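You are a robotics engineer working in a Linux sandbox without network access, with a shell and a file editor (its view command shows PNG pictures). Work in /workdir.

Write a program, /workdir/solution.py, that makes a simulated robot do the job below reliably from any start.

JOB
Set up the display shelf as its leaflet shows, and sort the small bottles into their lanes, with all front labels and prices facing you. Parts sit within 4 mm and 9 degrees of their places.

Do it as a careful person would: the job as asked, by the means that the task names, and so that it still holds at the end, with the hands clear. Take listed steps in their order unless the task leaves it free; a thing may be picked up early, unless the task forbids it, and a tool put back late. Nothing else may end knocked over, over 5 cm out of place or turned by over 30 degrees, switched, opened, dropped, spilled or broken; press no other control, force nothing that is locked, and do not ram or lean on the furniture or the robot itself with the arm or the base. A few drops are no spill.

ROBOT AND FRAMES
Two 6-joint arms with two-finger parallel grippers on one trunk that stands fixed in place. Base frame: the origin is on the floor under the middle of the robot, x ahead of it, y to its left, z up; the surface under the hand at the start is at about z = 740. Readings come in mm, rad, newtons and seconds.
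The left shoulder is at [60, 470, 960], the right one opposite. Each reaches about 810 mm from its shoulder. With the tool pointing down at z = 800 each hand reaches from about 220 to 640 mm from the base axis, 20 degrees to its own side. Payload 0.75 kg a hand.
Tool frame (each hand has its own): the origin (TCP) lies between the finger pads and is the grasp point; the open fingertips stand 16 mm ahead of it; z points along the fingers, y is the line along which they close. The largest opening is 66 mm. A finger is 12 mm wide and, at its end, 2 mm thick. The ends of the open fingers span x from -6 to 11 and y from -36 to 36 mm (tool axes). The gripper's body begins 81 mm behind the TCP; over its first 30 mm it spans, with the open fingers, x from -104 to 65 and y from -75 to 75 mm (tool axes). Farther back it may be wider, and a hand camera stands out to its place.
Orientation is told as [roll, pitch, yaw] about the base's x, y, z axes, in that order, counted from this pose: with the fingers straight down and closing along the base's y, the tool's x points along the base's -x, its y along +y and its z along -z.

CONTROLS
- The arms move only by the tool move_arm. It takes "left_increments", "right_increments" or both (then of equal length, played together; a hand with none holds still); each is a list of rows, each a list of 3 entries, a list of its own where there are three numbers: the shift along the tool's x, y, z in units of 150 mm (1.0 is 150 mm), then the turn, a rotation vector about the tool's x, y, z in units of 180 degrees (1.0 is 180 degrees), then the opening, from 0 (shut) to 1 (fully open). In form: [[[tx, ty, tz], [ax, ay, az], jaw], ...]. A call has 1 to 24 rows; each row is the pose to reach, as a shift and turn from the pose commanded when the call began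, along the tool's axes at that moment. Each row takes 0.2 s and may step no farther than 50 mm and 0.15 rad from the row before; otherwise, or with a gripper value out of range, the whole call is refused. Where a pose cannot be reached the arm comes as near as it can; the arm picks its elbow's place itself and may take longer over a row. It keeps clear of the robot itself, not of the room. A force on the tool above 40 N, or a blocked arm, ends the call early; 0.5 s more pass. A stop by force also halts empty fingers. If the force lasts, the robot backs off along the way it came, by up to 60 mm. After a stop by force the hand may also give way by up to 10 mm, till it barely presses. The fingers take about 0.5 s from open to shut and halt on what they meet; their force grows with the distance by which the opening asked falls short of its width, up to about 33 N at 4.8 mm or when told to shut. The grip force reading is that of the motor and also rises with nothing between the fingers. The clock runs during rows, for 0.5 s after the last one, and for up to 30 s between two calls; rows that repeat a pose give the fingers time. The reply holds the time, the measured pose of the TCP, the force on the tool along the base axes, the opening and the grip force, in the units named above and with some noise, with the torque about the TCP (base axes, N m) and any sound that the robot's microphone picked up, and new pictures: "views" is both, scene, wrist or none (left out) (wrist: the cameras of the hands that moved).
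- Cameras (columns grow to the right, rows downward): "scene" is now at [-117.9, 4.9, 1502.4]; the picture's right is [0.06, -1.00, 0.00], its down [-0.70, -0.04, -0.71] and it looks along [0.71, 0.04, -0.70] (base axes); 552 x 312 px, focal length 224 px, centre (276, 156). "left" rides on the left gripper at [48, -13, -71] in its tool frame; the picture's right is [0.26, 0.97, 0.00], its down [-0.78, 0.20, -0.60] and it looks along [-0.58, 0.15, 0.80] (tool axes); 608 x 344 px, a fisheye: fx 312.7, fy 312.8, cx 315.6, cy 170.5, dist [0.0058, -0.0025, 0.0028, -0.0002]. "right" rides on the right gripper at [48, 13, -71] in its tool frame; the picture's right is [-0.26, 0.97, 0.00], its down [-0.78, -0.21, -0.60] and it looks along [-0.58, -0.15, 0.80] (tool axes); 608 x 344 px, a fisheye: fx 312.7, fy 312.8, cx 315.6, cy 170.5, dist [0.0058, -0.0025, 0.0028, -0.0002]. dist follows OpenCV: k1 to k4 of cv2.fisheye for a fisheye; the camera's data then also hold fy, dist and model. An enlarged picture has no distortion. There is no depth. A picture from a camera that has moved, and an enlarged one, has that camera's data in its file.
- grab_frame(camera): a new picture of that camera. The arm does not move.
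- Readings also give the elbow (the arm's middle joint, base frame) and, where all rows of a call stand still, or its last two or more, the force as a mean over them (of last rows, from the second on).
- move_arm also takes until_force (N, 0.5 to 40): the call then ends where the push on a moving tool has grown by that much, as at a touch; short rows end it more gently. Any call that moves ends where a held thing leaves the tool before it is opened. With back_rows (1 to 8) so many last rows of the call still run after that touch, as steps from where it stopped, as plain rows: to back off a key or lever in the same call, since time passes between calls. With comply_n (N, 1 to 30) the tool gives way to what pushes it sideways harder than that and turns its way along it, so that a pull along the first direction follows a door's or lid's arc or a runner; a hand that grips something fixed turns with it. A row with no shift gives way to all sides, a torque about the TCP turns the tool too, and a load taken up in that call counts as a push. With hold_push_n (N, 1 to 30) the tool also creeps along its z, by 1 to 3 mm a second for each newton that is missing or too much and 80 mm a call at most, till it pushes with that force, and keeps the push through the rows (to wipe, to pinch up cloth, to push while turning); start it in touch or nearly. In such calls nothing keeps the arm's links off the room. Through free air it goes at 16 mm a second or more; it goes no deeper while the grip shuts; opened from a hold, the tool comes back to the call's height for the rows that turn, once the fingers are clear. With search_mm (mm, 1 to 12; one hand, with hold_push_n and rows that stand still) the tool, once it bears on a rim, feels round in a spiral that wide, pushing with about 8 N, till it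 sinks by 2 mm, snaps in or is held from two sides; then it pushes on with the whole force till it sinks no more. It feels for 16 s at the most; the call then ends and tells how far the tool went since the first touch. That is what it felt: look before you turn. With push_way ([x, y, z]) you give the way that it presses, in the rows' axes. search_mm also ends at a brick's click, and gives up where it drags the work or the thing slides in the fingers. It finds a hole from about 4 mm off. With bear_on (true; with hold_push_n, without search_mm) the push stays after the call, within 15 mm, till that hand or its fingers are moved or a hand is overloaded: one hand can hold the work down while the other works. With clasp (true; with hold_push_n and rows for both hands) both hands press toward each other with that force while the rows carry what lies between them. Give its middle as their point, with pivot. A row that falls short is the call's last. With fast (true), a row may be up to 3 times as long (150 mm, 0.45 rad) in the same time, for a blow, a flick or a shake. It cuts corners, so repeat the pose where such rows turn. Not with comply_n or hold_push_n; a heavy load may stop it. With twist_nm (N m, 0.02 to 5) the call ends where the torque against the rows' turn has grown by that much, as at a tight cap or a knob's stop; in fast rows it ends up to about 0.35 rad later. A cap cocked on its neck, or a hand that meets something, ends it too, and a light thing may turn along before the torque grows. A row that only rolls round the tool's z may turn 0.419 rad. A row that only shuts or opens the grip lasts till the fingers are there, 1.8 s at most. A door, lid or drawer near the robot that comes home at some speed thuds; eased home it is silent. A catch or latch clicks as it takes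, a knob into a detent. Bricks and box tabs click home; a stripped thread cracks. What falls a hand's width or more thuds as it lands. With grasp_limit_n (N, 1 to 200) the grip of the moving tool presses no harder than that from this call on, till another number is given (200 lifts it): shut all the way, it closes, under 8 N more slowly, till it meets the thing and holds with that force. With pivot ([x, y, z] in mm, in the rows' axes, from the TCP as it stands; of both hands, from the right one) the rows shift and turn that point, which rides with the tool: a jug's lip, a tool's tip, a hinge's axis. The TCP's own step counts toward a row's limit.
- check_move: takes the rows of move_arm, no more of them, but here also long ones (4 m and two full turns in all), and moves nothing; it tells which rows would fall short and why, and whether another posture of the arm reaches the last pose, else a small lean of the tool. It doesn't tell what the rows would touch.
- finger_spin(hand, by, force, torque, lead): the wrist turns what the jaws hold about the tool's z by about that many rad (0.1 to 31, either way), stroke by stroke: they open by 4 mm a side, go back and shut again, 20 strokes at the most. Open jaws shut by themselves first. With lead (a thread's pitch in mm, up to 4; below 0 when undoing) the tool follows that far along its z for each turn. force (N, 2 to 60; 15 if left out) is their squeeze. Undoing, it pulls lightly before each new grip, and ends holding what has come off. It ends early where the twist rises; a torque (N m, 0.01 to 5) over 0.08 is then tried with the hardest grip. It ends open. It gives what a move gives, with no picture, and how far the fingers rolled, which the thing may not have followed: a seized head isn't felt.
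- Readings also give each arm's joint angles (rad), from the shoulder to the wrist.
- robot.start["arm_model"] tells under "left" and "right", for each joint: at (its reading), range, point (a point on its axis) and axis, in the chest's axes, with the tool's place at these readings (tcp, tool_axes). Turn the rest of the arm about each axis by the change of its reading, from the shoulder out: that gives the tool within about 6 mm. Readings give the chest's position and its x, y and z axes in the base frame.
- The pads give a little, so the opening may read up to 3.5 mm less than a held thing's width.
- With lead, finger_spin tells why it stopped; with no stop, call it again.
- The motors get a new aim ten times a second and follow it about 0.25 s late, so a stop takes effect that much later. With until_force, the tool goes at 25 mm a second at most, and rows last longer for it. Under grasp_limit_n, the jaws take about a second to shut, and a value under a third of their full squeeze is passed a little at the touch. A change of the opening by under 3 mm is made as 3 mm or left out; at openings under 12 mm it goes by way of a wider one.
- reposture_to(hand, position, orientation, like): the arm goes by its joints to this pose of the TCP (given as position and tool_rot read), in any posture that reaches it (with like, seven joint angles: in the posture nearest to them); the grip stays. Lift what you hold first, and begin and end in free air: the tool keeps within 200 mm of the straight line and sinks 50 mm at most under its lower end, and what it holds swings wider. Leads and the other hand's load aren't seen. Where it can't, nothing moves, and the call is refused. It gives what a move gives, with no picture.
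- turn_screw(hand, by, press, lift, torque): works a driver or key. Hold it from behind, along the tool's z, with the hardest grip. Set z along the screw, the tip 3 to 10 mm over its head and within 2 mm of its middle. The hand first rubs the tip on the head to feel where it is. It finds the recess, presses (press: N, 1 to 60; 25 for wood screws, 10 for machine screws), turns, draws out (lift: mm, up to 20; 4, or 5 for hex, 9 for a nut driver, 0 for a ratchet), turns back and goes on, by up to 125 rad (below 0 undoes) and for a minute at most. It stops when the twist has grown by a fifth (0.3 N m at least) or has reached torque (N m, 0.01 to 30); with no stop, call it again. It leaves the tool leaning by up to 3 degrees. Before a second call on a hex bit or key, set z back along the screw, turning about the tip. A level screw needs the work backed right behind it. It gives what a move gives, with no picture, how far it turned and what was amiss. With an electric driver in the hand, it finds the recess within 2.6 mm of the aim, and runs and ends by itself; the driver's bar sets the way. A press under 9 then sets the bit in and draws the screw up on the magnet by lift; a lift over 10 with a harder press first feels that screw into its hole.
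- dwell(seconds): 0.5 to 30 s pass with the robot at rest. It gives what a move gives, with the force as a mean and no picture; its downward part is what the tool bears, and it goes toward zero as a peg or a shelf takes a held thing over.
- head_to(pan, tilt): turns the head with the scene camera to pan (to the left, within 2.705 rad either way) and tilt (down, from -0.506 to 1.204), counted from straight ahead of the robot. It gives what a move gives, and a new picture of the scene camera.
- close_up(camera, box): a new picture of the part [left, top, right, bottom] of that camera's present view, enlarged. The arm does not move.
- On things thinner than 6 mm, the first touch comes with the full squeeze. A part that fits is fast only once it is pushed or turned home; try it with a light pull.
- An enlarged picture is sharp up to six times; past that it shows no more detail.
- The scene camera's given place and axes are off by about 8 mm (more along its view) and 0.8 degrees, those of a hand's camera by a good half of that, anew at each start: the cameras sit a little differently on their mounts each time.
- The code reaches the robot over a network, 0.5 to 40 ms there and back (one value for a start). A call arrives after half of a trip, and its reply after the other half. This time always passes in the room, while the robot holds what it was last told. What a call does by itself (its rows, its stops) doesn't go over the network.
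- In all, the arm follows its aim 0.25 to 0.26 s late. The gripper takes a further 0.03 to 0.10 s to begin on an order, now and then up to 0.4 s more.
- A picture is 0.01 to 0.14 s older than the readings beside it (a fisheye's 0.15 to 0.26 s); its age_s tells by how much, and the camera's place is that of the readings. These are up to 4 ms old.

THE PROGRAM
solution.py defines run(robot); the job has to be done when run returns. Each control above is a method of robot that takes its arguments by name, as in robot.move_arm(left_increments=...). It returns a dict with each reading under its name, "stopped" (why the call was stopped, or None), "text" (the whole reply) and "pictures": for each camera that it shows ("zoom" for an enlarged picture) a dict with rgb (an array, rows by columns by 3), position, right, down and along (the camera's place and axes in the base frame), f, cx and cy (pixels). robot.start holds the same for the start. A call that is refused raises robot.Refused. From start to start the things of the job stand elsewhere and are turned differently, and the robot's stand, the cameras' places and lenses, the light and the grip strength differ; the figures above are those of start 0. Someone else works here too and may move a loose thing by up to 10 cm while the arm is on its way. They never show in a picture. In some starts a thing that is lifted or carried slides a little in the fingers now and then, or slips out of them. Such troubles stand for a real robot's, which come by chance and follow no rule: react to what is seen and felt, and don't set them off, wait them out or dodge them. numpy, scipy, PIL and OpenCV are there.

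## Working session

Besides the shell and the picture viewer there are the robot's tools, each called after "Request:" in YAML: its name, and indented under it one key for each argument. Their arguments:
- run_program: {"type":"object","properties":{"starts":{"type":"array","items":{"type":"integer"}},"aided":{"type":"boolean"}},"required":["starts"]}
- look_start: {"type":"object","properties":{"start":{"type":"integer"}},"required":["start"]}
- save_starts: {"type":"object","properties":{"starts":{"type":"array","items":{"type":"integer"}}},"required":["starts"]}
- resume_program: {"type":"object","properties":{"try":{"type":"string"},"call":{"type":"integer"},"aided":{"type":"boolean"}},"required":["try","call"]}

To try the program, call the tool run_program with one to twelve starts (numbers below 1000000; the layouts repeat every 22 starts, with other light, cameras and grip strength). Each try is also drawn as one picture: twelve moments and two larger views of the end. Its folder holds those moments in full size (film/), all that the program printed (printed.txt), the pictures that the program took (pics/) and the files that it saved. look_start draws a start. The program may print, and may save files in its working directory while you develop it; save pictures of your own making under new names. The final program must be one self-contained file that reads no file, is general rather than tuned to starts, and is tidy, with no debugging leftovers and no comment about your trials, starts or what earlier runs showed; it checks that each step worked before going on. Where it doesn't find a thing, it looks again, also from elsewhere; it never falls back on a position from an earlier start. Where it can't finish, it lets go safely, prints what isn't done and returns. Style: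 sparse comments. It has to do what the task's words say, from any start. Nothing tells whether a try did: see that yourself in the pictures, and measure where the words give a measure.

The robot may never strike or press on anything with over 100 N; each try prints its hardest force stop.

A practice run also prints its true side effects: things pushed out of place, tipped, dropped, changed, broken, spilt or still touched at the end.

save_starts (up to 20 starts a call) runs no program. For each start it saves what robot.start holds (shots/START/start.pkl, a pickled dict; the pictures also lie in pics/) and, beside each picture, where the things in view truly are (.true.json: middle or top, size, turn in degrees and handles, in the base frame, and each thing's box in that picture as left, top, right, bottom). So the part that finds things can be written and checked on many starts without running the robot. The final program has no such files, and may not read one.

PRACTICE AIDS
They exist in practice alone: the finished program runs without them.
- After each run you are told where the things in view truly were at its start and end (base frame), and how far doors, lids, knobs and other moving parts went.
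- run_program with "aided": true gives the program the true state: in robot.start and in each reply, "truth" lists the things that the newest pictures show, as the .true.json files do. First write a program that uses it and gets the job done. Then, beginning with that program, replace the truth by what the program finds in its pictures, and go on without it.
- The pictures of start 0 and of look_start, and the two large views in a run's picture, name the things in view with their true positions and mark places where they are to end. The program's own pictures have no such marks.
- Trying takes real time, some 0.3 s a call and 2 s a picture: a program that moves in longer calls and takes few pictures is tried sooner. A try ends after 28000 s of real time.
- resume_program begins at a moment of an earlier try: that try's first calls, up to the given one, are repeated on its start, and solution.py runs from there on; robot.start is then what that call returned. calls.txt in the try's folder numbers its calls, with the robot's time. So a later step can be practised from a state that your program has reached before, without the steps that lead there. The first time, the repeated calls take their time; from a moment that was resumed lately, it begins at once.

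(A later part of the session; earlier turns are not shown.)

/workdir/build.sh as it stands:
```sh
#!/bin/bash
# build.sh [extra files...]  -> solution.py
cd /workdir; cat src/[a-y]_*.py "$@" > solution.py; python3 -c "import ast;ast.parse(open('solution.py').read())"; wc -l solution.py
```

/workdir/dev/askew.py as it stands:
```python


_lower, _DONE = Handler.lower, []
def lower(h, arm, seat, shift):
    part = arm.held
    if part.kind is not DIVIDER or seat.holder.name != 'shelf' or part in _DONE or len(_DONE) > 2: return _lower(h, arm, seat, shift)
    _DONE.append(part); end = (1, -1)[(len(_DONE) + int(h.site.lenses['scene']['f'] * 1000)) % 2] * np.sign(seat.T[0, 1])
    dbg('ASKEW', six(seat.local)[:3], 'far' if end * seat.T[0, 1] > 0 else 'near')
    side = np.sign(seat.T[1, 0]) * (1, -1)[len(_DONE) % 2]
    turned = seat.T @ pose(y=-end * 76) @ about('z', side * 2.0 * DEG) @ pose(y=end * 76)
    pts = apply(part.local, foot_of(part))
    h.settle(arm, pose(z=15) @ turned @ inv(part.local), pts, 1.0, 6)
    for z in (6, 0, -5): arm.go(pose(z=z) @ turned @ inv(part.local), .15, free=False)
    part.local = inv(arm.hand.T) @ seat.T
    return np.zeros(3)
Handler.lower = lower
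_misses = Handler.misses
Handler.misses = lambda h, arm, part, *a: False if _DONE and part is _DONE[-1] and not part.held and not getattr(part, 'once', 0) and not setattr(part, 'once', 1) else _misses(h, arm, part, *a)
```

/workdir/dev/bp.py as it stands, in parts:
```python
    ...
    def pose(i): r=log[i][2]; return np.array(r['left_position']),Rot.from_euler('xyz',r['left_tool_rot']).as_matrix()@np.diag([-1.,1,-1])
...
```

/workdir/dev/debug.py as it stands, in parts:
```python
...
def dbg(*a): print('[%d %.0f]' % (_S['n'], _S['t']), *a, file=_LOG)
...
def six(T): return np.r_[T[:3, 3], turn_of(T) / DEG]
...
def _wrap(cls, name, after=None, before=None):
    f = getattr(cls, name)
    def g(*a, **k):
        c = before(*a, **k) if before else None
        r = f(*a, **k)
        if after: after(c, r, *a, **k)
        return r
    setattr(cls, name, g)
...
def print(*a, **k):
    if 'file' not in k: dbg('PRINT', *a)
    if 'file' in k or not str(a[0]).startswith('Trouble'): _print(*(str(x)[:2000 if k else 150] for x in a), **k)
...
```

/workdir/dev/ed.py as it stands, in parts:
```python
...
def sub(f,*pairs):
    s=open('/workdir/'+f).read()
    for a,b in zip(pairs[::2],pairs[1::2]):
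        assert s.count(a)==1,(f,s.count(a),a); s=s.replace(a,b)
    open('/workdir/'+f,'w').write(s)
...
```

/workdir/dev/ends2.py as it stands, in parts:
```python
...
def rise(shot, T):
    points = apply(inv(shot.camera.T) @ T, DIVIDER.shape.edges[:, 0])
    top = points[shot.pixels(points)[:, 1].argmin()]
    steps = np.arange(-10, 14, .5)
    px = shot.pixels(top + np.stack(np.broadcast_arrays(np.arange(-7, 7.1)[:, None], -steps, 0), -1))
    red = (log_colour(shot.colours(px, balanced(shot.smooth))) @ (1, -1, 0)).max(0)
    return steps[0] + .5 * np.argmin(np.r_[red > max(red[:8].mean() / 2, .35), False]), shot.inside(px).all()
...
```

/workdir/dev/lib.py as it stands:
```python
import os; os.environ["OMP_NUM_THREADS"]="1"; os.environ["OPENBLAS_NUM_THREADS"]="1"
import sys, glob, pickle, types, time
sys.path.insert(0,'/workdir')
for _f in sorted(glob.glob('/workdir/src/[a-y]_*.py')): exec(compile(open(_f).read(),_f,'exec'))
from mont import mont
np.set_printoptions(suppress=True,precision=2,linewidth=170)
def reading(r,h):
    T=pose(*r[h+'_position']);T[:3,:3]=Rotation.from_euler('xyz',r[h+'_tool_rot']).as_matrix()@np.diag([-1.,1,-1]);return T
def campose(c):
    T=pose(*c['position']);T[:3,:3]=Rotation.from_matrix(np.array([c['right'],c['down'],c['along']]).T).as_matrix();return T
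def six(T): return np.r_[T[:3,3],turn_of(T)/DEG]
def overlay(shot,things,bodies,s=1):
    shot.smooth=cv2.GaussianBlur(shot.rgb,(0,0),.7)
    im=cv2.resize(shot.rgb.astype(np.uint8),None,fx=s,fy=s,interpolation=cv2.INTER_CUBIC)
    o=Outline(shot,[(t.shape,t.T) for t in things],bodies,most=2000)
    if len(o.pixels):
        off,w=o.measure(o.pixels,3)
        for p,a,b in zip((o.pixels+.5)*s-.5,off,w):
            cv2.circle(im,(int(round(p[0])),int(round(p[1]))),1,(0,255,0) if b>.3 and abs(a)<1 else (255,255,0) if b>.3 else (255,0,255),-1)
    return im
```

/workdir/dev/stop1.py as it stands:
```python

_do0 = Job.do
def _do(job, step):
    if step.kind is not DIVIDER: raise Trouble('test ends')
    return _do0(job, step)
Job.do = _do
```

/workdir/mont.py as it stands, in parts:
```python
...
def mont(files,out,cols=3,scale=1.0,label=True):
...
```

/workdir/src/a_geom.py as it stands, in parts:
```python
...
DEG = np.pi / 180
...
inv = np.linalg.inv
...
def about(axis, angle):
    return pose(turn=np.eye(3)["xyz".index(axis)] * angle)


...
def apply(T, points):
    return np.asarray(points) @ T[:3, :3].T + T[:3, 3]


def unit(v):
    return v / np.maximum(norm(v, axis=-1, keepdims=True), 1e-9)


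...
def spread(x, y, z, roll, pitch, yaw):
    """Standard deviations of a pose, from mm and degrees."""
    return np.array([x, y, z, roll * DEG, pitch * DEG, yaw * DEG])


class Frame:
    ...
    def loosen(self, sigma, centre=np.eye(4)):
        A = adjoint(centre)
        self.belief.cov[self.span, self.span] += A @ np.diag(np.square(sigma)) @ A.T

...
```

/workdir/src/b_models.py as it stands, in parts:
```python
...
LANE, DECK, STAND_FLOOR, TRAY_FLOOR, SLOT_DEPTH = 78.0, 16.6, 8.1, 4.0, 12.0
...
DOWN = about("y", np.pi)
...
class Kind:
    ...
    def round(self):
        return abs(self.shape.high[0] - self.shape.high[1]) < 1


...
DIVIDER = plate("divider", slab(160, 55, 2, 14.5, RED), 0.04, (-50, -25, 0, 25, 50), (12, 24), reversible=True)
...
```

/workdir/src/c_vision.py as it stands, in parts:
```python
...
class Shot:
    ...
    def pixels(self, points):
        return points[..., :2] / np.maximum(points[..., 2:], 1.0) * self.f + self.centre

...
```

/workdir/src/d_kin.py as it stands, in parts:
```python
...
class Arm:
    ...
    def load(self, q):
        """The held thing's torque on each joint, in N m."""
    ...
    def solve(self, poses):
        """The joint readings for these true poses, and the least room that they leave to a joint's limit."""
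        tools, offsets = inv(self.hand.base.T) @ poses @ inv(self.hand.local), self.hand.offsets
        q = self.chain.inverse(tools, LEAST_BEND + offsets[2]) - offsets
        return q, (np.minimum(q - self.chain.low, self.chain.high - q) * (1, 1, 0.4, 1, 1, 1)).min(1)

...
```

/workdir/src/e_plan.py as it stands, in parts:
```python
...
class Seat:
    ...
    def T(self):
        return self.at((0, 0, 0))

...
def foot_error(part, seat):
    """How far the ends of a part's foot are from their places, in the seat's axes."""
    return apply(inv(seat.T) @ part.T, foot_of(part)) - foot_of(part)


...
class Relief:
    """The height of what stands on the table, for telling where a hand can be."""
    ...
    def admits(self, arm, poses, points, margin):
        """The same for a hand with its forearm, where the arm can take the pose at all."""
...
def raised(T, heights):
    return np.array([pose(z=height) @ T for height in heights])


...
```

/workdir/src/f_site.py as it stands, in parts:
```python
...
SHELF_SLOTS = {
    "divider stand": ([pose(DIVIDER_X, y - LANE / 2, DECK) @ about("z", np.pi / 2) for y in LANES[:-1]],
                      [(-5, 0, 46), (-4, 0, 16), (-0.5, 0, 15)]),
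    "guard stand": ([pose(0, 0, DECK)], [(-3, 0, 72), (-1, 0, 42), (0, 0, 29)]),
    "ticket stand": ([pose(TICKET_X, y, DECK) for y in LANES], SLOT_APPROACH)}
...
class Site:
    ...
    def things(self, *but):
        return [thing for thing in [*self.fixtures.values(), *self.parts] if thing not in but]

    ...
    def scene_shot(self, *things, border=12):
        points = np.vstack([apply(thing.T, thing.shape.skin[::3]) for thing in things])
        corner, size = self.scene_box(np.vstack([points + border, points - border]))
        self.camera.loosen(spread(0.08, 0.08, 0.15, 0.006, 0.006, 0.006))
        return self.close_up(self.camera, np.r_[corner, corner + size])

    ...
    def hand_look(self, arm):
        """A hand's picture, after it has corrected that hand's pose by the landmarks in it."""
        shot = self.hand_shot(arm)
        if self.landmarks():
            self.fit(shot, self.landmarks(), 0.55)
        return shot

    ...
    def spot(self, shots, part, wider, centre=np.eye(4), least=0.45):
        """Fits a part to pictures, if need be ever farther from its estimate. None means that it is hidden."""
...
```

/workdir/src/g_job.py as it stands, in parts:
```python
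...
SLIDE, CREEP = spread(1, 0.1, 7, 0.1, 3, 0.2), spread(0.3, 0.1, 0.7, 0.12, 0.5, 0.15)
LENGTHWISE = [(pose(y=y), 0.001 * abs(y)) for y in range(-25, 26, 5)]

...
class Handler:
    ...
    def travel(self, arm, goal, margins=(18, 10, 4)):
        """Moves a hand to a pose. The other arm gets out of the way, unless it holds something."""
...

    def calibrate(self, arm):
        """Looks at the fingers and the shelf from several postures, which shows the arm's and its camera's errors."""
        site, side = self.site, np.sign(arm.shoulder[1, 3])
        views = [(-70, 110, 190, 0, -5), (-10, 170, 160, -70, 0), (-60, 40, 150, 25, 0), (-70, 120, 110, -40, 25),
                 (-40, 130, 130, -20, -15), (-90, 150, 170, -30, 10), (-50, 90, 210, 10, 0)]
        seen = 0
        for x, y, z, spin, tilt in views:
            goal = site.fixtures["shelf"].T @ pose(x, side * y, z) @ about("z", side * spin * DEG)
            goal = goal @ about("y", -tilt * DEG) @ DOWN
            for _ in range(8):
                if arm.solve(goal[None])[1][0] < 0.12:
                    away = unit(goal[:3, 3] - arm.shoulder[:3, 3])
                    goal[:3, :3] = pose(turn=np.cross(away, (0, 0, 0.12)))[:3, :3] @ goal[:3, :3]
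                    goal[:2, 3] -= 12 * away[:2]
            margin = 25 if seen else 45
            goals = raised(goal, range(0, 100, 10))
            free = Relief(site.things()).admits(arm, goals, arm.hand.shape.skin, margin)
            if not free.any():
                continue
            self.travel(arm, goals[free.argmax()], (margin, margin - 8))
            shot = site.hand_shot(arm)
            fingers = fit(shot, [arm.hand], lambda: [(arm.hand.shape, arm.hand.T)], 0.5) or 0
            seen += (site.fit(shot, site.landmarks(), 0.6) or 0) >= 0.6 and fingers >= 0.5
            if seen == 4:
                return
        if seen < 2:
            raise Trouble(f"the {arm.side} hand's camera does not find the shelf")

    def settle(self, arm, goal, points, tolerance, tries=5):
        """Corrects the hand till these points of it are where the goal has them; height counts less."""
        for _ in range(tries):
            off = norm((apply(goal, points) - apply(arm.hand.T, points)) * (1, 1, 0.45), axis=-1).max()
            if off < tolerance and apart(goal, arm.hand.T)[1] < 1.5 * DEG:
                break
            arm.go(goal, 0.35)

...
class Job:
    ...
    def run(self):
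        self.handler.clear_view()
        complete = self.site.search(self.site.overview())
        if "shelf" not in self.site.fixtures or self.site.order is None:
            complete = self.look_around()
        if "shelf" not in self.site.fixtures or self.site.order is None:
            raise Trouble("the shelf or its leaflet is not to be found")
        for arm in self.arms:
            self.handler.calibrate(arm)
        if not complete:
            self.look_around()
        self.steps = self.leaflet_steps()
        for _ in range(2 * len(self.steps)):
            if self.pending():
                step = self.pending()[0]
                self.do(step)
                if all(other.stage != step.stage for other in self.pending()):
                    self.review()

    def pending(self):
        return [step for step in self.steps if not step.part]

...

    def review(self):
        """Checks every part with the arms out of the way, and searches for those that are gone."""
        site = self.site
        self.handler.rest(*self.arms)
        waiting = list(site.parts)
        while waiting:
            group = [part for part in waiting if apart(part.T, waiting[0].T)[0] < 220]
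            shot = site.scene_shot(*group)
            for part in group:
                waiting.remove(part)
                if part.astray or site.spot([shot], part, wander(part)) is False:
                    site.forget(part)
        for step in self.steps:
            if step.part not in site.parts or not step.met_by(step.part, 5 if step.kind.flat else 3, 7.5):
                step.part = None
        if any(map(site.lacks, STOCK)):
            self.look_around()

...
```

```bash
cd /workdir/dev && python3 - <<'EOF'
from ends2 import *
ims=[]
for run,i in [('073_start410',178),('073_start3',181),('073_start12',178),('073_start7',178)]:
    s,d=load(run,i); shelf = next(t.T for t in d['th'] if t.name == 'shelf')
    im=cv2.resize(s.rgb.astype(np.uint8),None,fx=1.7,fy=1.7,interpolation=cv2.INTER_CUBIC)
    for L in SHELF_SLOTS['divider stand'][0]:
        print(run,L[1,3],rise(s,shelf@L))
        for p in s.pixels(apply(inv(s.camera.T)@shelf@L,np.array(DIVIDER.shape.lofts[0][0]).reshape(-1,3))):
            q=(p+.5)*1.7; cv2.circle(im,(int(q[0]),int(q[1])),1,(0,255,0),-1)
    ims.append(im[:530,:938])
cv2.imwrite('../m.png',np.vstack([np.hstack(ims[:2]),np.hstack(ims[2:])])[...,::-1])
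EOF
```

```text
073_start410 78.0 (np.float64(2.5), np.True_)
073_start410 0.0 (np.float64(6.5), np.True_)
073_start410 -78.0 (np.float64(-2.0), np.True_)
073_start3 78.0 (np.float64(2.5), np.True_)
073_start3 0.0 (np.float64(5.5), np.True_)
073_start3 -78.0 (np.float64(7.5), np.True_)
073_start12 78.0 (np.float64(1.5), np.True_)
073_start12 0.0 (np.float64(6.5), np.True_)
073_start12 -78.0 (np.float64(6.5), np.True_)
073_start7 78.0 (np.float64(10.0), np.True_)
073_start7 0.0 (np.float64(4.0), np.True_)
073_start7 -78.0 (np.float64(5.5), np.True_)
```

View /workdir/m.png

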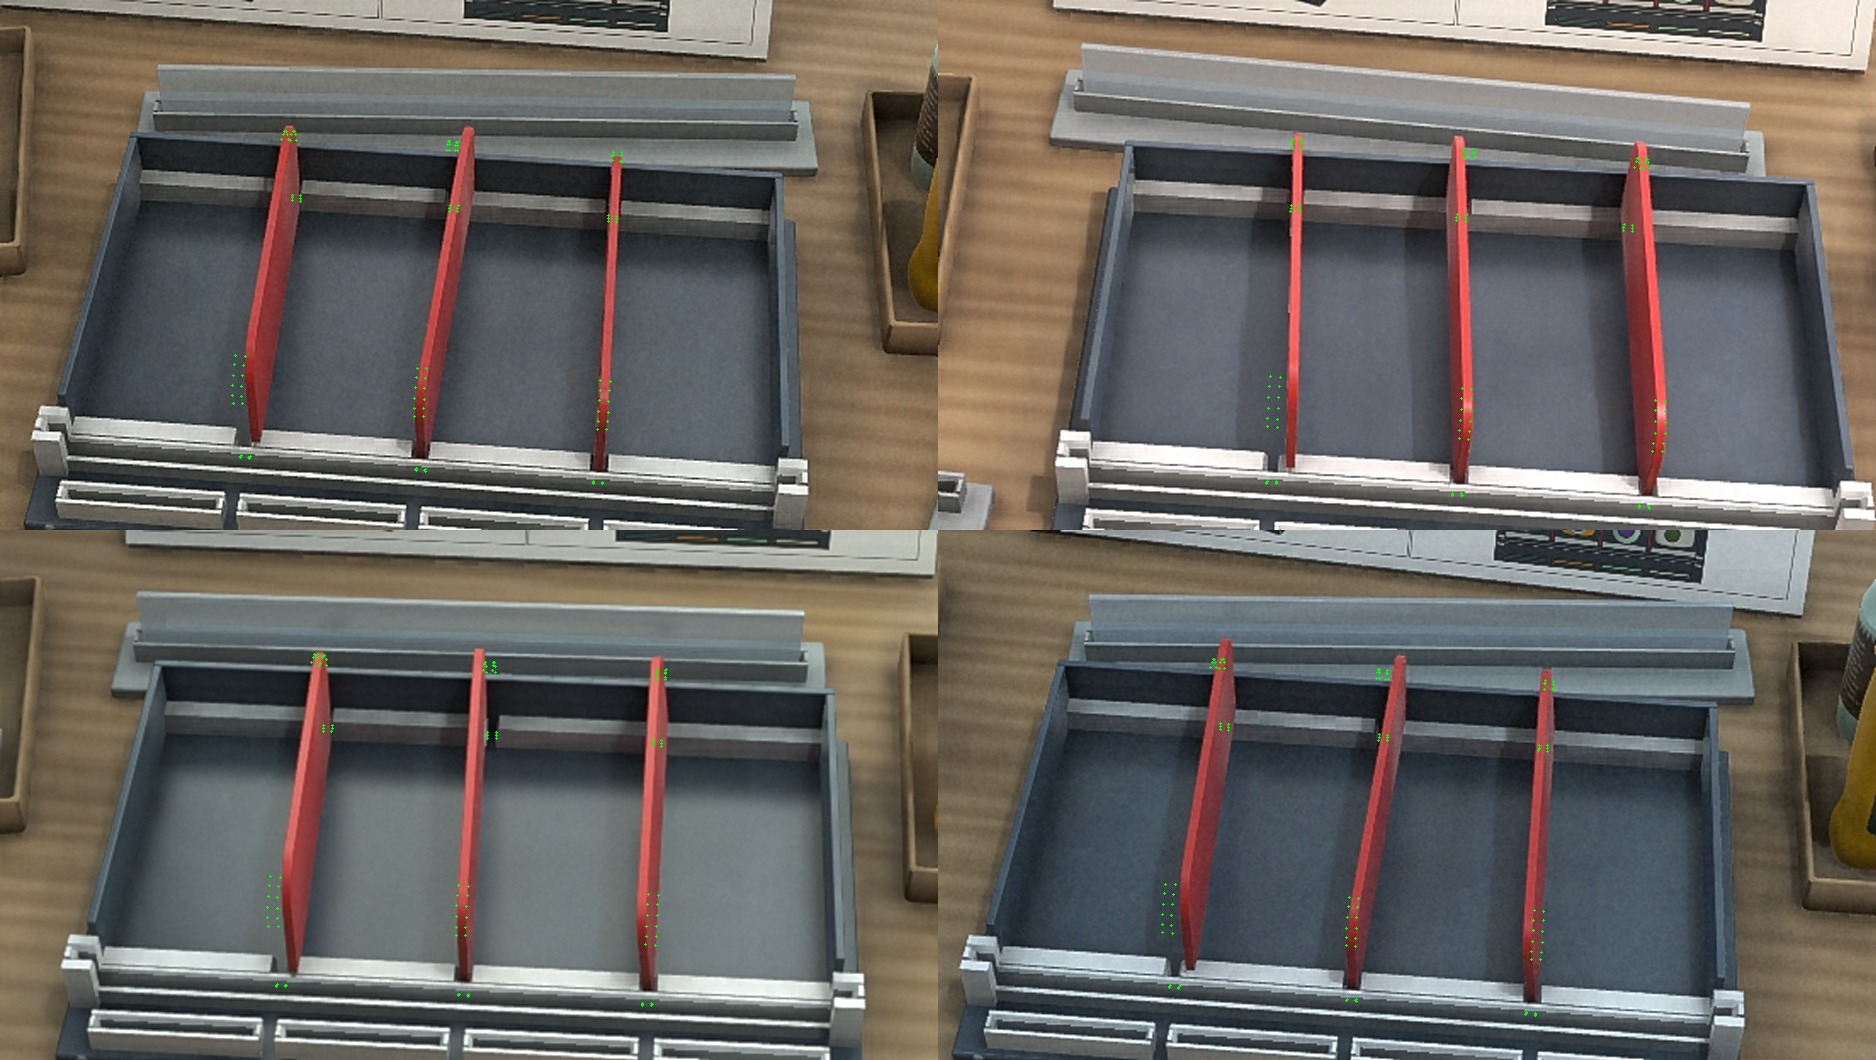

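```bash
cd /workdir && cat dev/ed.py; grep -n "def foot_error" -B8 -A8 src/e_plan.py; cd dev && python3 - <<'EOF'
from ed import sub
sub('src/g_job.py', '''    def calibrate(self, arm):
        """Looks at the fingers and the shelf from several postures, which shows the arm's and its camera's errors."""
        site, side = self.site, np.sign(arm.shoulder[1, 3])
        views = [(-70, 110, 190, 0, -5), (-10, 170, 160, -70, 0), (-60, 40, 150, 25, 0), (-70, 120, 110, -40, 25),
                 (-40, 130, 130, -20, -15), (-90, 150, 170, -30, 10), (-50, 90, 210, 10, 0)]
        seen = 0
        for x, y, z, spin, tilt in views:
            goal = site.fixtures["shelf"].T @ pose(x, side * y, z) @ about("z", side * spin * DEG)
            goal = goal @ about("y", -tilt * DEG) @ DOWN
            for _ in range(8):
                if arm.solve(goal[None])[1][0] < 0.12:
                    away = unit(goal[:3, 3] - arm.shoulder[:3, 3])
                    goal[:3, :3] = pose(turn=np.cross(away, (0, 0, 0.12)))[:3, :3] @ goal[:3, :3]
                    goal[:2, 3] -= 12 * away[:2]
            margin = 25 if seen else 45
            goals = raised(goal, range(0, 100, 10))
            free = Relief(site.things()).admits(arm, goals, arm.hand.shape.skin, margin)
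            if not free.any():
                continue
            self.travel(arm, goals[free.argmax()], (margin, margin - 8))
            shot''', '''    def face_shelf(self, arm, view, margin):
        """Moves a hand to a view of the shelf (x, y, z, spin, tilt) or near it; tells whether there was room."""
        (x, y, z, spin, tilt), side = view, np.sign(arm.shoulder[1, 3])
        goal = self.site.fixtures["shelf"].T @ pose(x, side * y, z) @ about("z", side * spin * DEG)
        goal = goal @ about("y", -tilt * DEG) @ DOWN
        for _ in range(8):
            if arm.solve(goal[None])[1][0] < 0.12:
                away = unit(goal[:3, 3] - arm.shoulder[:3, 3])
                goal[:3, :3] = pose(turn=np.cross(away, (0, 0, 0.12)))[:3, :3] @ goal[:3, :3]
                goal[:2, 3] -= 12 * away[:2]
        goals = raised(goal, range(0, 100, 10))
        free = Relief(self.site.things()).admits(arm, goals, arm.hand.shape.skin, margin)
        if free.any():
            self.travel(arm, goals[free.argmax()], (margin, margin - 8))
        return free.any()

    def calibrate(self, arm):
        """Looks at the fingers and the shelf from several postures, which shows the arm's and its camera's errors."""
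        site, seen = self.site, 0
        views = [(-70, 110, 190, 0, -5), SIDE_VIEW, (-60, 40, 150, 25, 0), (-70, 120, 110, -40, 25),
                 (-40, 130, 130, -20, -15), (-90, 150, 170, -30, 10), (-50, 90, 210, 10, 0)]
        for view in views:
            if not self.face_shelf(arm, view, 25 if seen else 45):
                continue
            shot''', '''    def settle(self''', '''    def measure_from_side(self, arm, parts):
        """Finds how high plates stand that the head's camera sees edge on; tells whether all of them showed."""
        if not self.face_shelf(arm, SIDE_VIEW, 25):
            return False
        shots = [self.site.hand_look(arm), self.site.scene_shot(*parts)]
        for part in parts:
            part.loosen(ASKEW)
        return all([self.site.spot(shots, part, ASKEW) for part in parts])

    def settle(self''', '''LENGTHWISE = ''', '''ASKEW, SIDE_VIEW = spread(2, 2, 4, 3, 2, 1.5), (-10, 170, 160, -70, 0)
LENGTHWISE = ''', '''                if all(other.stage != step.stage for other in self.pending()):
                    self.review()
''', '''                if all(other.stage != step.stage for other in self.pending()):
                    if step.kind is DIVIDER:
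                        self.check_dividers()
                    self.review()
''', '''    def review(self):''', '''    def check_dividers(self):
        """Takes a divider's step up again if one of its ends rests on the rim of the slot."""
        steps = [step for step in self.steps if step.kind is DIVIDER]
        for arm in self.arms:
            try:
                self.handler.measure_from_side(arm, [step.part for step in steps])
            except Trouble as trouble:
                print(f"Trouble: {trouble}.")
        for step in steps:
            if foot_error(step.part, step.seat)[:, 2].max() > SLOT_DEPTH * 0.6:
                step.part = None

    def review(self):''')
EOF
cd /workdir && cat >> dev/debug.py <<'EOF'
def _side(c, r, h, arm, parts):
    sh = h.site.fixtures['shelf'].T
    dbg('SIDE', arm.side, r, six(inv(sh) @ arm.hand.T).round(), *[(apply(inv(sh) @ p.T, [(0, -80, 0), (0, 80, 0)])[::int(np.sign(p.T[0, 1]))] - (0, 0, DECK)).round(1).ravel().tolist() for p in parts])
if hasattr(Handler, 'measure_from_side'): _wrap(Handler, 'measure_from_side', _side)
EOF
./build.sh dev/debug.py dev/askew.py dev/stop1.py
```

```text
import sys
def sub(f,*pairs):
    s=open('/workdir/'+f).read()
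    for a,b in zip(pairs[::2],pairs[1::2]):
        assert s.count(a)==1,(f,s.count(a),a); s=s.replace(a,b)
    open('/workdir/'+f,'w').write(s)
def cut(f,a,b,new):
    s=open('/workdir/'+f).read(); i=s.index(a); j=s.index(b,i+1) if b else len(s)
    open('/workdir/'+f,'w').write(s[:i]+new+s[j:])
21-        return Seat(self.holder, self.local @ about("z", angle), self.approach, self.play)
22-
23-
24-def foot_of(part):
25-    half = part.shape.high[1] if part.kind.flat else 0
26-    return np.array([(0, half, 0), (0, -half, 0)])
27-
28-
29:def foot_error(part, seat):
30-    """How far the ends of a part's foot are from their places, in the seat's axes."""
31-    return apply(inv(seat.T) @ part.T, foot_of(part)) - foot_of(part)
32-
33-
34-def hangs_over(part, seat):
35-    return np.abs(foot_error(part, seat)[:, :2]).max() < 8 and apart(part.T, seat.T)[1] < 12 * DEG
36-
37-
2603 solution.py
```

Request:
run_program:
  starts: [410,3,12,9]
  aided: true

```text
start 410: the program ran to its end; ended at 364 s after 281 calls; force stops 0; side effects: none; picture: runs/074_start410/film.png
truly, at the start (base frame, mm): lane divider middle [351.0, 356.0, 775.0], turned -81.0 degrees; lane divider middle [384.0, 362.0, 775.0], turned -81.0 degrees; lane divider middle [418.0, 367.0, 775.0], turned -81.0 degrees; front guard middle [640.0, 60.0, 768.0], turned -86.0 degrees; toilet cleaner ticket middle [425.0, -313.0, 771.0], turned -108.0 degrees; bathroom cleaner ticket middle [410.0, -206.0, 771.0], turned -108.0 degrees; bleach ticket middle [379.0, -298.0, 771.0], turned -108.0 degrees; floor cleaner ticket middle [455.0, -222.0, 771.0], turned -108.0 degrees; small bleach bottle middle [523.0, 494.0, 837.0], turned 61.0 degrees; small toilet cleaner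 bottle middle [540.0, 409.0, 829.0], turned -71.0 degrees; small floor cleaner bottle middle [558.0, 321.0, 829.0], turned 93.0 degrees; small bathroom cleaner bottle middle [599.0, 510.0, 829.0], turned -93.0 degrees; small toilet cleaner bottle middle [617.0, 422.0, 829.0], turned 116.0 degrees; small bleach bottle middle [634.0, 337.0, 837.0], turned -149.0 degrees; small bathroom cleaner bottle middle [555.0, -187.0, 829.0], turned 97.0 degrees; small floor cleaner bottle middle [558.0, -275.0, 829.0], turned -99.0 degrees
truly, at the end (base frame, mm): lane divider middle [496.0, 143.0, 783.0], turned -180.0 degrees; lane divider middle [495.0, 65.0, 783.0], turned -180.0 degrees; lane divider middle [494.0, -13.0, 783.0], turned 0.0 degrees; front guard middle [640.0, 60.0, 768.0], turned -86.0 degrees; toilet cleaner ticket middle [425.0, -313.0, 771.0], turned -108.0 degrees; bathroom cleaner ticket middle [410.0, -206.0, 771.0], turned -108.0 degrees; bleach ticket middle [379.0, -298.0, 771.0], turned -108.0 degrees; floor cleaner ticket middle [455.0, -222.0, 771.0], turned -108.0 degrees; small bleach bottle middle [523.0, 494.0, 837.0], turned 61.0 degrees; small toilet cleaner bottle middle [540.0, 409.0, 829.0], turned -71.0 degrees; small floor cleaner bottle middle [558.0, 321.0, 829.0], turned 93.0 degrees; small bathroom cleaner bottle middle [599.0, 510.0, 829.0], turned -93.0 degrees; small toilet cleaner bottle middle [617.0, 422.0, 829.0], turned 116.0 degrees; small bleach bottle middle [634.0, 337.0, 837.0], turned -149.0 degrees; small bathroom cleaner bottle middle [555.0, -187.0, 829.0], turned 97.0 degrees; small floor cleaner bottle middle [558.0, -275.0, 829.0], turned -99.0 degrees
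Stopped: test ends.
Not done: the front guard in its slot, the toilet cleaner ticket at lane 1, the bathroom cleaner ticket at lane 2, the bleach ticket at lane 3, the fl

start 3: the program ran to its end; ended at 397 s after 303 calls; force stops 0; side effects: none; picture: runs/074_start3/film.png
truly, at the start (base frame, mm): lane divider middle [336.0, 259.0, 775.0], turned -92.0 degrees; lane divider middle [370.0, 258.0, 775.0], turned -92.0 degrees; lane divider middle [404.0, 256.0, 775.0], turned -92.0 degrees; front guard middle [637.0, -8.0, 768.0], turned -93.0 degrees; toilet cleaner ticket middle [349.0, -389.0, 771.0], turned -105.0 degrees; bathroom cleaner ticket middle [328.0, -284.0, 771.0], turned -105.0 degrees; bleach ticket middle [303.0, -377.0, 771.0], turned -105.0 degrees; floor cleaner ticket middle [374.0, -297.0, 771.0], turned -105.0 degrees; small bleach bottle middle [520.0, 421.0, 837.0], turned 53.0 degrees; small toilet cleaner bottle middle [523.0, 335.0, 829.0], turned -79.0 degrees; small floor cleaner bottle middle [527.0, 245.0, 829.0], turned 85.0 degrees; small bathroom cleaner bottle middle [598.0, 425.0, 829.0], turned -101.0 degrees; small toilet cleaner bottle middle [602.0, 336.0, 829.0], turned 108.0 degrees; small bleach bottle middle [605.0, 249.0, 837.0], turned -157.0 degrees; small bathroom cleaner bottle middle [532.0, -282.0, 829.0], turned 96.0 degrees; small floor cleaner bottle middle [532.0, -370.0, 829.0], turned -100.0 degrees
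truly, at the end (base frame, mm): lane divider middle [495.0, -113.0, 783.0], turned 0.0 degrees; lane divider middle [496.0, -35.0, 783.0], turned 0.0 degrees; lane divider middle [496.0, 43.0, 783.0], turned 180.0 degrees; front guard middle [637.0, -8.0, 768.0], turned -93.0 degrees; toilet cleaner ticket middle [349.0, -389.0, 771.0], turned -105.0 degrees; bathroom cleaner ticket middle [328.0, -284.0, 771.0], turned -105.0 degrees; bleach ticket middle [303.0, -377.0, 771.0], turned -105.0 degrees; floor cleaner ticket middle [374.0, -297.0, 771.0], turned -105.0 degrees; small bleach bottle middle [520.0, 421.0, 837.0], turned 53.0 degrees; small toilet cleaner bottle middle [523.0, 335.0, 829.0], turned -79.0 degrees; small floor cleaner bottle middle [527.0, 245.0, 829.0], turned 85.0 degrees; small bathroom cleaner bottle middle [598.0, 425.0, 829.0], turned -101.0 degrees; small toilet cleaner bottle middle [602.0, 336.0, 829.0], turned 108.0 degrees; small bleach bottle middle [605.0, 249.0, 837.0], turned -157.0 degrees; small bathroom cleaner bottle middle [532.0, -282.0, 829.0], turned 96.0 degrees; small floor cleaner bottle middle [532.0, -370.0, 829.0], turned -100.0 degrees
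Stopped: test ends.
Not done: the front guard in its slot, the toilet cleaner ticket at lane 1, the bathroom cleaner ticket at lane 2, the bleach ticket at lane 3, the fl

start 12: the program ran to its end; ended at 387 s after 308 calls; force stops 0; side effects: none; picture: runs/074_start12/film.png
truly, at the start (base frame, mm): lane divider middle [393.0, 374.0, 775.0], turned -90.0 degrees; lane divider middle [427.0, 374.0, 775.0], turned -90.0 degrees; lane divider middle [461.0, 374.0, 775.0], turned -90.0 degrees; front guard middle [682.0, 80.0, 768.0], turned -89.0 degrees; toilet cleaner ticket middle [384.0, -265.0, 771.0], turned -74.0 degrees; bathroom cleaner ticket middle [312.0, -186.0, 771.0], turned -74.0 degrees; bleach ticket middle [338.0, -278.0, 771.0], turned -74.0 degrees; floor cleaner ticket middle [359.0, -173.0, 771.0], turned -74.0 degrees; small bleach bottle middle [571.0, 501.0, 837.0], turned 58.0 degrees; small toilet cleaner bottle middle [583.0, 416.0, 829.0], turned -74.0 degrees; small floor cleaner bottle middle [596.0, 327.0, 829.0], turned 90.0 degrees; small bathroom cleaner bottle middle [648.0, 513.0, 829.0], turned -96.0 degrees; small toilet cleaner bottle middle [661.0, 425.0, 829.0], turned 113.0 degrees; small bleach bottle middle [674.0, 339.0, 837.0], turned -152.0 degrees; small bathroom cleaner bottle middle [585.0, -172.0, 829.0], turned 94.0 degrees; small floor cleaner bottle middle [582.0, -260.0, 829.0], turned -102.0 degrees
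truly, at the end (base frame, mm): lane divider middle [544.0, -13.0, 783.0], turned 0.0 degrees; lane divider middle [546.0, 143.0, 783.0], turned 180.0 degrees; lane divider middle [546.0, 65.0, 783.0], turned 0.0 degrees; front guard middle [682.0, 80.0, 768.0], turned -89.0 degrees; toilet cleaner ticket middle [384.0, -265.0, 771.0], turned -74.0 degrees; bathroom cleaner ticket middle [312.0, -186.0, 771.0], turned -74.0 degrees; bleach ticket middle [338.0, -278.0, 771.0], turned -74.0 degrees; floor cleaner ticket middle [359.0, -173.0, 771.0], turned -74.0 degrees; small bleach bottle middle [571.0, 501.0, 837.0], turned 58.0 degrees; small toilet cleaner bottle middle [583.0, 416.0, 829.0], turned -74.0 degrees; small floor cleaner bottle middle [596.0, 327.0, 829.0], turned 90.0 degrees; small bathroom cleaner bottle middle [648.0, 513.0, 829.0], turned -96.0 degrees; small toilet cleaner bottle middle [661.0, 425.0, 829.0], turned 113.0 degrees; small bleach bottle middle [674.0, 339.0, 837.0], turned -152.0 degrees; small bathroom cleaner bottle middle [585.0, -172.0, 829.0], turned 94.0 degrees; small floor cleaner bottle middle [582.0, -260.0, 829.0], turned -102.0 degrees
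Stopped: test ends.
Not done: the front guard in its slot, the toilet cleaner ticket at lane 1, the bathroom cleaner ticket at lane 2, the bleach ticket at lane 3, the fl

start 9: the program ran to its end; ended at 333 s after 253 calls; force stops 0; side effects: none; picture: runs/074_start9/film.png
truly, at the start (base frame, mm): lane divider middle [299.0, 365.0, 775.0], turned -77.0 degrees; lane divider middle [332.0, 373.0, 775.0], turned -77.0 degrees; lane divider middle [365.0, 381.0, 775.0], turned -77.0 degrees; front guard middle [652.0, 99.0, 768.0], turned -92.0 degrees; toilet cleaner ticket middle [435.0, -320.0, 771.0], turned -86.0 degrees; bathroom cleaner ticket middle [381.0, -227.0, 771.0], turned -86.0 degrees; bleach ticket middle [387.0, -323.0, 771.0], turned -86.0 degrees; floor cleaner ticket middle [429.0, -224.0, 771.0], turned -86.0 degrees; small bleach bottle middle [557.0, 515.0, 837.0], turned 52.0 degrees; small toilet cleaner bottle middle [559.0, 428.0, 829.0], turned -80.0 degrees; small floor cleaner bottle middle [562.0, 339.0, 829.0], turned 84.0 degrees; small bathroom cleaner bottle middle [635.0, 517.0, 829.0], turned -102.0 degrees; small toilet cleaner bottle middle [638.0, 428.0, 829.0], turned 107.0 degrees; small bleach bottle middle [640.0, 341.0, 837.0], turned -158.0 degrees; small bathroom cleaner bottle middle [553.0, -181.0, 829.0], turned 95.0 degrees; small floor cleaner bottle middle [551.0, -269.0, 829.0], turned -101.0 degrees
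truly, at the end (base frame, mm): lane divider middle [496.0, 142.0, 783.0], turned 0.0 degrees; lane divider middle [495.0, 65.0, 783.0], turned 180.0 degrees; lane divider middle [496.0, -13.0, 783.0], turned 0.0 degrees; front guard middle [652.0, 99.0, 768.0], turned -92.0 degrees; toilet cleaner ticket middle [435.0, -320.0, 771.0], turned -86.0 degrees; bathroom cleaner ticket middle [381.0, -227.0, 771.0], turned -86.0 degrees; bleach ticket middle [387.0, -323.0, 771.0], turned -86.0 degrees; floor cleaner ticket middle [429.0, -224.0, 771.0], turned -86.0 degrees; small bleach bottle middle [557.0, 515.0, 837.0], turned 52.0 degrees; small toilet cleaner bottle middle [559.0, 428.0, 829.0], turned -80.0 degrees; small floor cleaner bottle middle [562.0, 339.0, 829.0], turned 84.0 degrees; small bathroom cleaner bottle middle [635.0, 517.0, 829.0], turned -102.0 degrees; small toilet cleaner bottle middle [638.0, 428.0, 829.0], turned 107.0 degrees; small bleach bottle middle [640.0, 341.0, 837.0], turned -158.0 degrees; small bathroom cleaner bottle middle [553.0, -181.0, 829.0], turned 95.0 degrees; small floor cleaner bottle middle [551.0, -269.0, 829.0], turned -101.0 degrees
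Stopped: test ends.
Not done: the front guard in its slot, the toilet cleaner ticket at lane 1, the bathroom cleaner ticket at lane 2, the bleach ticket at lane 3, the fl
```

```bash
cd /workdir && cp final069.py solution.py; for r in 410 3 12 9; do echo == $r; grep -E "ASKEW|REVIEW|PRINT|SIDE|DONE" runs/074_start$r/log.txt | sed 's/ None//g; s/shelf.*//; s/wall.*//' | cut -c1-220 | grep -v "Not done"; done
cd dev; python3 - <<'EOF'
from snap import *
ims=[]
for r in (410,3,12,9):
    run=f'074_start{r}'; L=[l for l in open(f'/workdir/runs/{run}/log.txt') if ' SIDE ' in l][:2]
    for l in L:
        i=int(l[1:].split()[0])-1
        s,d=load(run,i); ims.append(cv2.resize(s.rgb.astype(np.uint8),None,fx=.75,fy=.75,interpolation=cv2.INTER_AREA))
mont(ims,'/workdir/m.png',4)
EOF
```

```text
== 410
[93 120] ASKEW [ 86.8 -78.   16.6] near
[105 138] DONE divider [ 0. -0.  0. -0.  0. -0.] est-true [-2.1  7.   0.1] yaw -0 tilt 0/0 
[129 167] ASKEW [86.8  0.  16.6] far
[141 184] DONE divider [ 0.  0.  0. -0.  0. -0.] est-true [-1.9 10.9 -5.9] yaw 3 tilt 0/5 
[165 215] ASKEW [86.8 78.  16.6] near
[174 228] DONE divider [ 0.  0.  0.  0.  0. -0.] est-true [-3.8  9.9 -5.9] yaw -2 tilt 0/5 
[178 234] SIDE left True [ -9. 171. 164. 103. 147.   0.] [6.1, -78.7, -0.4, 166.1, -78.9, -0.7] [9.0, -1.0, -0.5, 168.3, -7.7, 12.6] [7.8, 72.0, 11.6, 167.2, 77.6, -0.4]
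[183 245] SIDE right True [ -10. -170.  158.  103. -147.    1.] [5.8, -78.2, -0.1, 165.8, -78.2, -1.2] [9.1, -0.2, -0.7, 168.5, -6.8, 12.3] [6.5, 72.6, 12.3, 165.8, 78.4, -0.5]
[188 252] REVIEW 0.9/1 
[221 289] DONE divider [ 0.2  0.3 -0.  -0.   0.1  0. ] est-true [-2.7  6.6  1. ] yaw -0 tilt 0/0 
[267 340] DONE divider [ 0.5  1.2 -0.1  0.   0.1 -0. ] est-true [-2.7  6.4  1. ] yaw -0 tilt 0/0 
[271 346] SIDE left True [-10. 169. 164. 103. 146.  -0.] [5.1, -78.1, -0.4, 165.1, -78.4, -0.6] [7.0, -0.8, -0.7, 167.0, -0.7, -0.3] [8.1, 77.3, -1.0, 168.1, 77.5, -0.1]
[276 357] SIDE right True [ -11. -169.  157.  103. -147.   -0.] [5.8, -77.9, -0.1, 165.8, -78.2, -0.9] [7.7, -0.1, -0.5, 167.7, 0.6, -0.6] [8.2, 77.5, -0.5, 168.2, 77.8, -0.2]
[281 363] REVIEW 0.9/1 1.1/1 1.5/0 
[281 363] PRINT Stopped: test ends.
== 3
[89 113] ASKEW [ 86.8 -78.   16.6] near
[97 126] DONE divider [ 0.  0.  0.  0.  0. -0.] est-true [-3.5 -4.1 -5.9] yaw -1 tilt 0/5 
[128 172] ASKEW [86.8  0.  16.6] far
[135 183] DONE divider [ 0.  0.  0. -0. -0. -0.] est-true [-3.6 -5.1 -5.9] yaw -2 tilt 0/5 
[163 221] ASKEW [86.8 78.  16.6] near
[170 232] DONE divider [ 0. -0.  0. -0.  0. -0.] est-true [-5.7  1.9 -5.9] yaw -3 tilt 0/5 
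[174 237] SIDE left True [ -9. 170. 165. 103. 147.  -0.] [9.3, -77.9, -0.2, 168.8, -75.7, 12.0] [8.4, -0.6, -0.4, 167.8, 5.0, 11.9] [6.9, 68.8, 12.1, 166.2, 77.6, -0.4]
[179 248] SIDE right True [ -12. -168.  158.  103. -147.   -1.] [10.0, -77.5, -0.3, 169.5, -75.2, 12.4] [7.7, -0.3, -0.5, 167.1, 5.4, 12.1] [6.6, 69.3, 12.3, 165.8, 78.6, -0.9]
[185 253] REVIEW 
[222 300] DONE divider [-0.   0.  -0.   0.   0.   0.2] est-true [-4.8 -3.3  1.1] yaw 0 tilt 0/0 
[253 329] DONE divider [ 0.4 -0.4 -0.   0.  -0.   0. ] est-true [-5.4 -2.9  1. ] yaw 0 tilt 0/0 
[288 375] DONE divider [ 0.3  0.3 -0.   0.   0.1  0. ] est-true [-5.6 -3.6  0. ] yaw 0 tilt 0/0 
[292 380] SIDE left True [ -9. 169. 165. 102. 147.  -0.] [6.2, -78.2, -0.1, 166.2, -78.1, -0.9] [5.6, 0.3, -0.4, 165.6, 0.1, -0.4] [8.1, 77.6, -0.5, 168.1, 77.5, -0.1]
[297 390] SIDE right True [ -10. -171.  154.  103. -147.    0.] [5.4, -78.1, 0.2, 165.4, -77.9, -0.6] [6.7, 0.9, -0.1, 166.7, 0.8, -0.6] [8.0, 77.8, -1.1, 168.0, 77.8, -0.2]
[303 396] REVIEW 0.4/1 0.8/1 1.3/0 
[303 396] PRINT Stopped: test ends.
== 12
[109 131] ASKEW [ 86.8 -78.   16.6] near
[118 145] DONE divider [ 0.  0. -0. -0.  0.  0.] est-true [15.  12.2 -5.9] yaw 2 tilt 0/5 
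[144 177] ASKEW [86.8  0.  16.6] far
[152 189] DONE divider [ 0. -0.  0.  0.  0.  0.] est-true [14.9  7.2 -5.9] yaw -2 tilt 0/5 
[181 222] ASKEW [86.8 78.  16.6] near
[188 234] DONE divider [-0.  0.  0.  0. -0.  0.] est-true [12.8 12.3 -5.9] yaw -2 tilt 0/5 
[192 239] SIDE left True [ -7. 169. 165. 102. 147.   0.] [8.6, -79.1, -0.2, 167.9, -84.5, 12.6] [4.8, -1.5, -1.3, 164.2, 3.4, 11.9] [7.7, 71.1, 11.7, 167.1, 77.6, -0.4]
[198 252] SIDE right True [ -11. -170.  156.  102. -147.    0.] [8.5, -78.2, 0.3, 168.0, -83.1, 12.0] [7.7, 0.1, -0.2, 167.2, 4.8, 12.1] [6.1, 71.1, 11.8, 165.5, 78.0, -0.5]
[205 260] REVIEW 
[235 295] DONE divider [ 0.5 -0.  -2.1 -0.2  0.3 -0. ] est-true [14.8  9.9 -1. ] yaw 0 tilt 0/0 
[265 335] DONE divider [ 0.2 -0.2 -0.1  0.   0.  -0.1] est-true [13.   9.5  1. ] yaw -0 tilt 0/0 
[291 360] DONE divider [0.3 0.9 0.  0.  0.1 0.1] est-true [13.6  9.   1.1] yaw 0 tilt 0/0 
[295 365] SIDE left True [-10. 171. 162. 103. 148.   0.] [5.1, -76.0, -0.5, 165.1, -75.4, -0.6] [6.4, 0.3, -0.1, 166.4, 0.0, -0.2] [9.0, 77.5, -0.5, 169.0, 77.8, 0.2]
[301 378] SIDE right True [ -12. -170.  157.  103. -147.    0.] [5.6, -77.0, 0.4, 165.5, -76.6, -2.1] [6.2, 1.2, 0.0, 166.2, 1.3, -0.9] [8.0, 77.4, -0.2, 168.0, 77.9, -0.3]
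[308 386] REVIEW 1.8/3 0.8/1 1.5/0 
[308 386] PRINT Stopped: test ends.
== 9
[89 114] ASKEW [ 86.8 -78.   16.6] near
[101 131] DONE divider [-0.  0.  0. -0.  0.  0.] est-true [-6.9 -6.1  0.1] yaw -1 tilt 0/0 
[126 161] ASKEW [86.8  0.  16.6] far
[135 174] DONE divider [ 0.  0.  0.  0.  0. -0.] est-true [-4.  -3.1 -5.9] yaw 1 tilt 0/5 
[162 212] ASKEW [86.8 78.  16.6] near
[170 224] DONE divider [ 0.  0.  0.  0.  0. -0.] est-true [-4.1 -8.  -5.9] yaw 0 tilt 0/5 
[174 230] SIDE left True [-10. 169. 164. 103. 147.  -0.] [6.8, -78.4, -0.2, 166.8, -78.5, -1.1] [9.2, -0.7, -0.5, 168.5, -7.0, 12.3] [5.2, 81.3, 12.5, 164.6, 77.7, -0.9]
[179 241] SIDE right True [ -11. -170.  160.  103. -147.   -0.] [6.7, -77.8, 0.5, 166.7, -77.7, -0.5] [9.0, -0.3, -0.4, 168.3, -6.5, 12.9] [5.0, 81.6, 13.2, 164.3, 78.2, -1.5]
[184 247] REVIEW 0.1/1 
[212 278] DONE divider [ 0.4  0.1 -0.1 -0.   0.1  0. ] est-true [-5.  -6.6  1. ] yaw -1 tilt 0/0 
[239 309] DONE divider [-0.6 -0.1 -0.1 -0.  -0.  -0. ] est-true [-5.  -5.7  1. ] yaw -1 tilt 0/0 
[243 315] SIDE left True [ -8. 170. 164. 103. 147.  -0.] [6.5, -77.5, -0.1, 166.5, -77.4, -0.6] [6.6, -0.7, -0.3, 166.6, -0.5, -0.3] [6.3, 77.2, -0.3, 166.3, 77.5, -0.9]
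[248 326] SIDE right True [ -13. -168.  152.  103. -147.    0.] [7.4, -77.7, 0.2, 167.4, -77.6, -0.8] [7.7, 0.1, -0.4, 167.7, 0.7, -0.5] [7.4, 77.5, 0.6, 167.4, 78.1, -2.2]
[253 332] REVIEW 0.8/1 1.0/1 1.4/1 
[253 332] PRINT Stopped: test ends.
```

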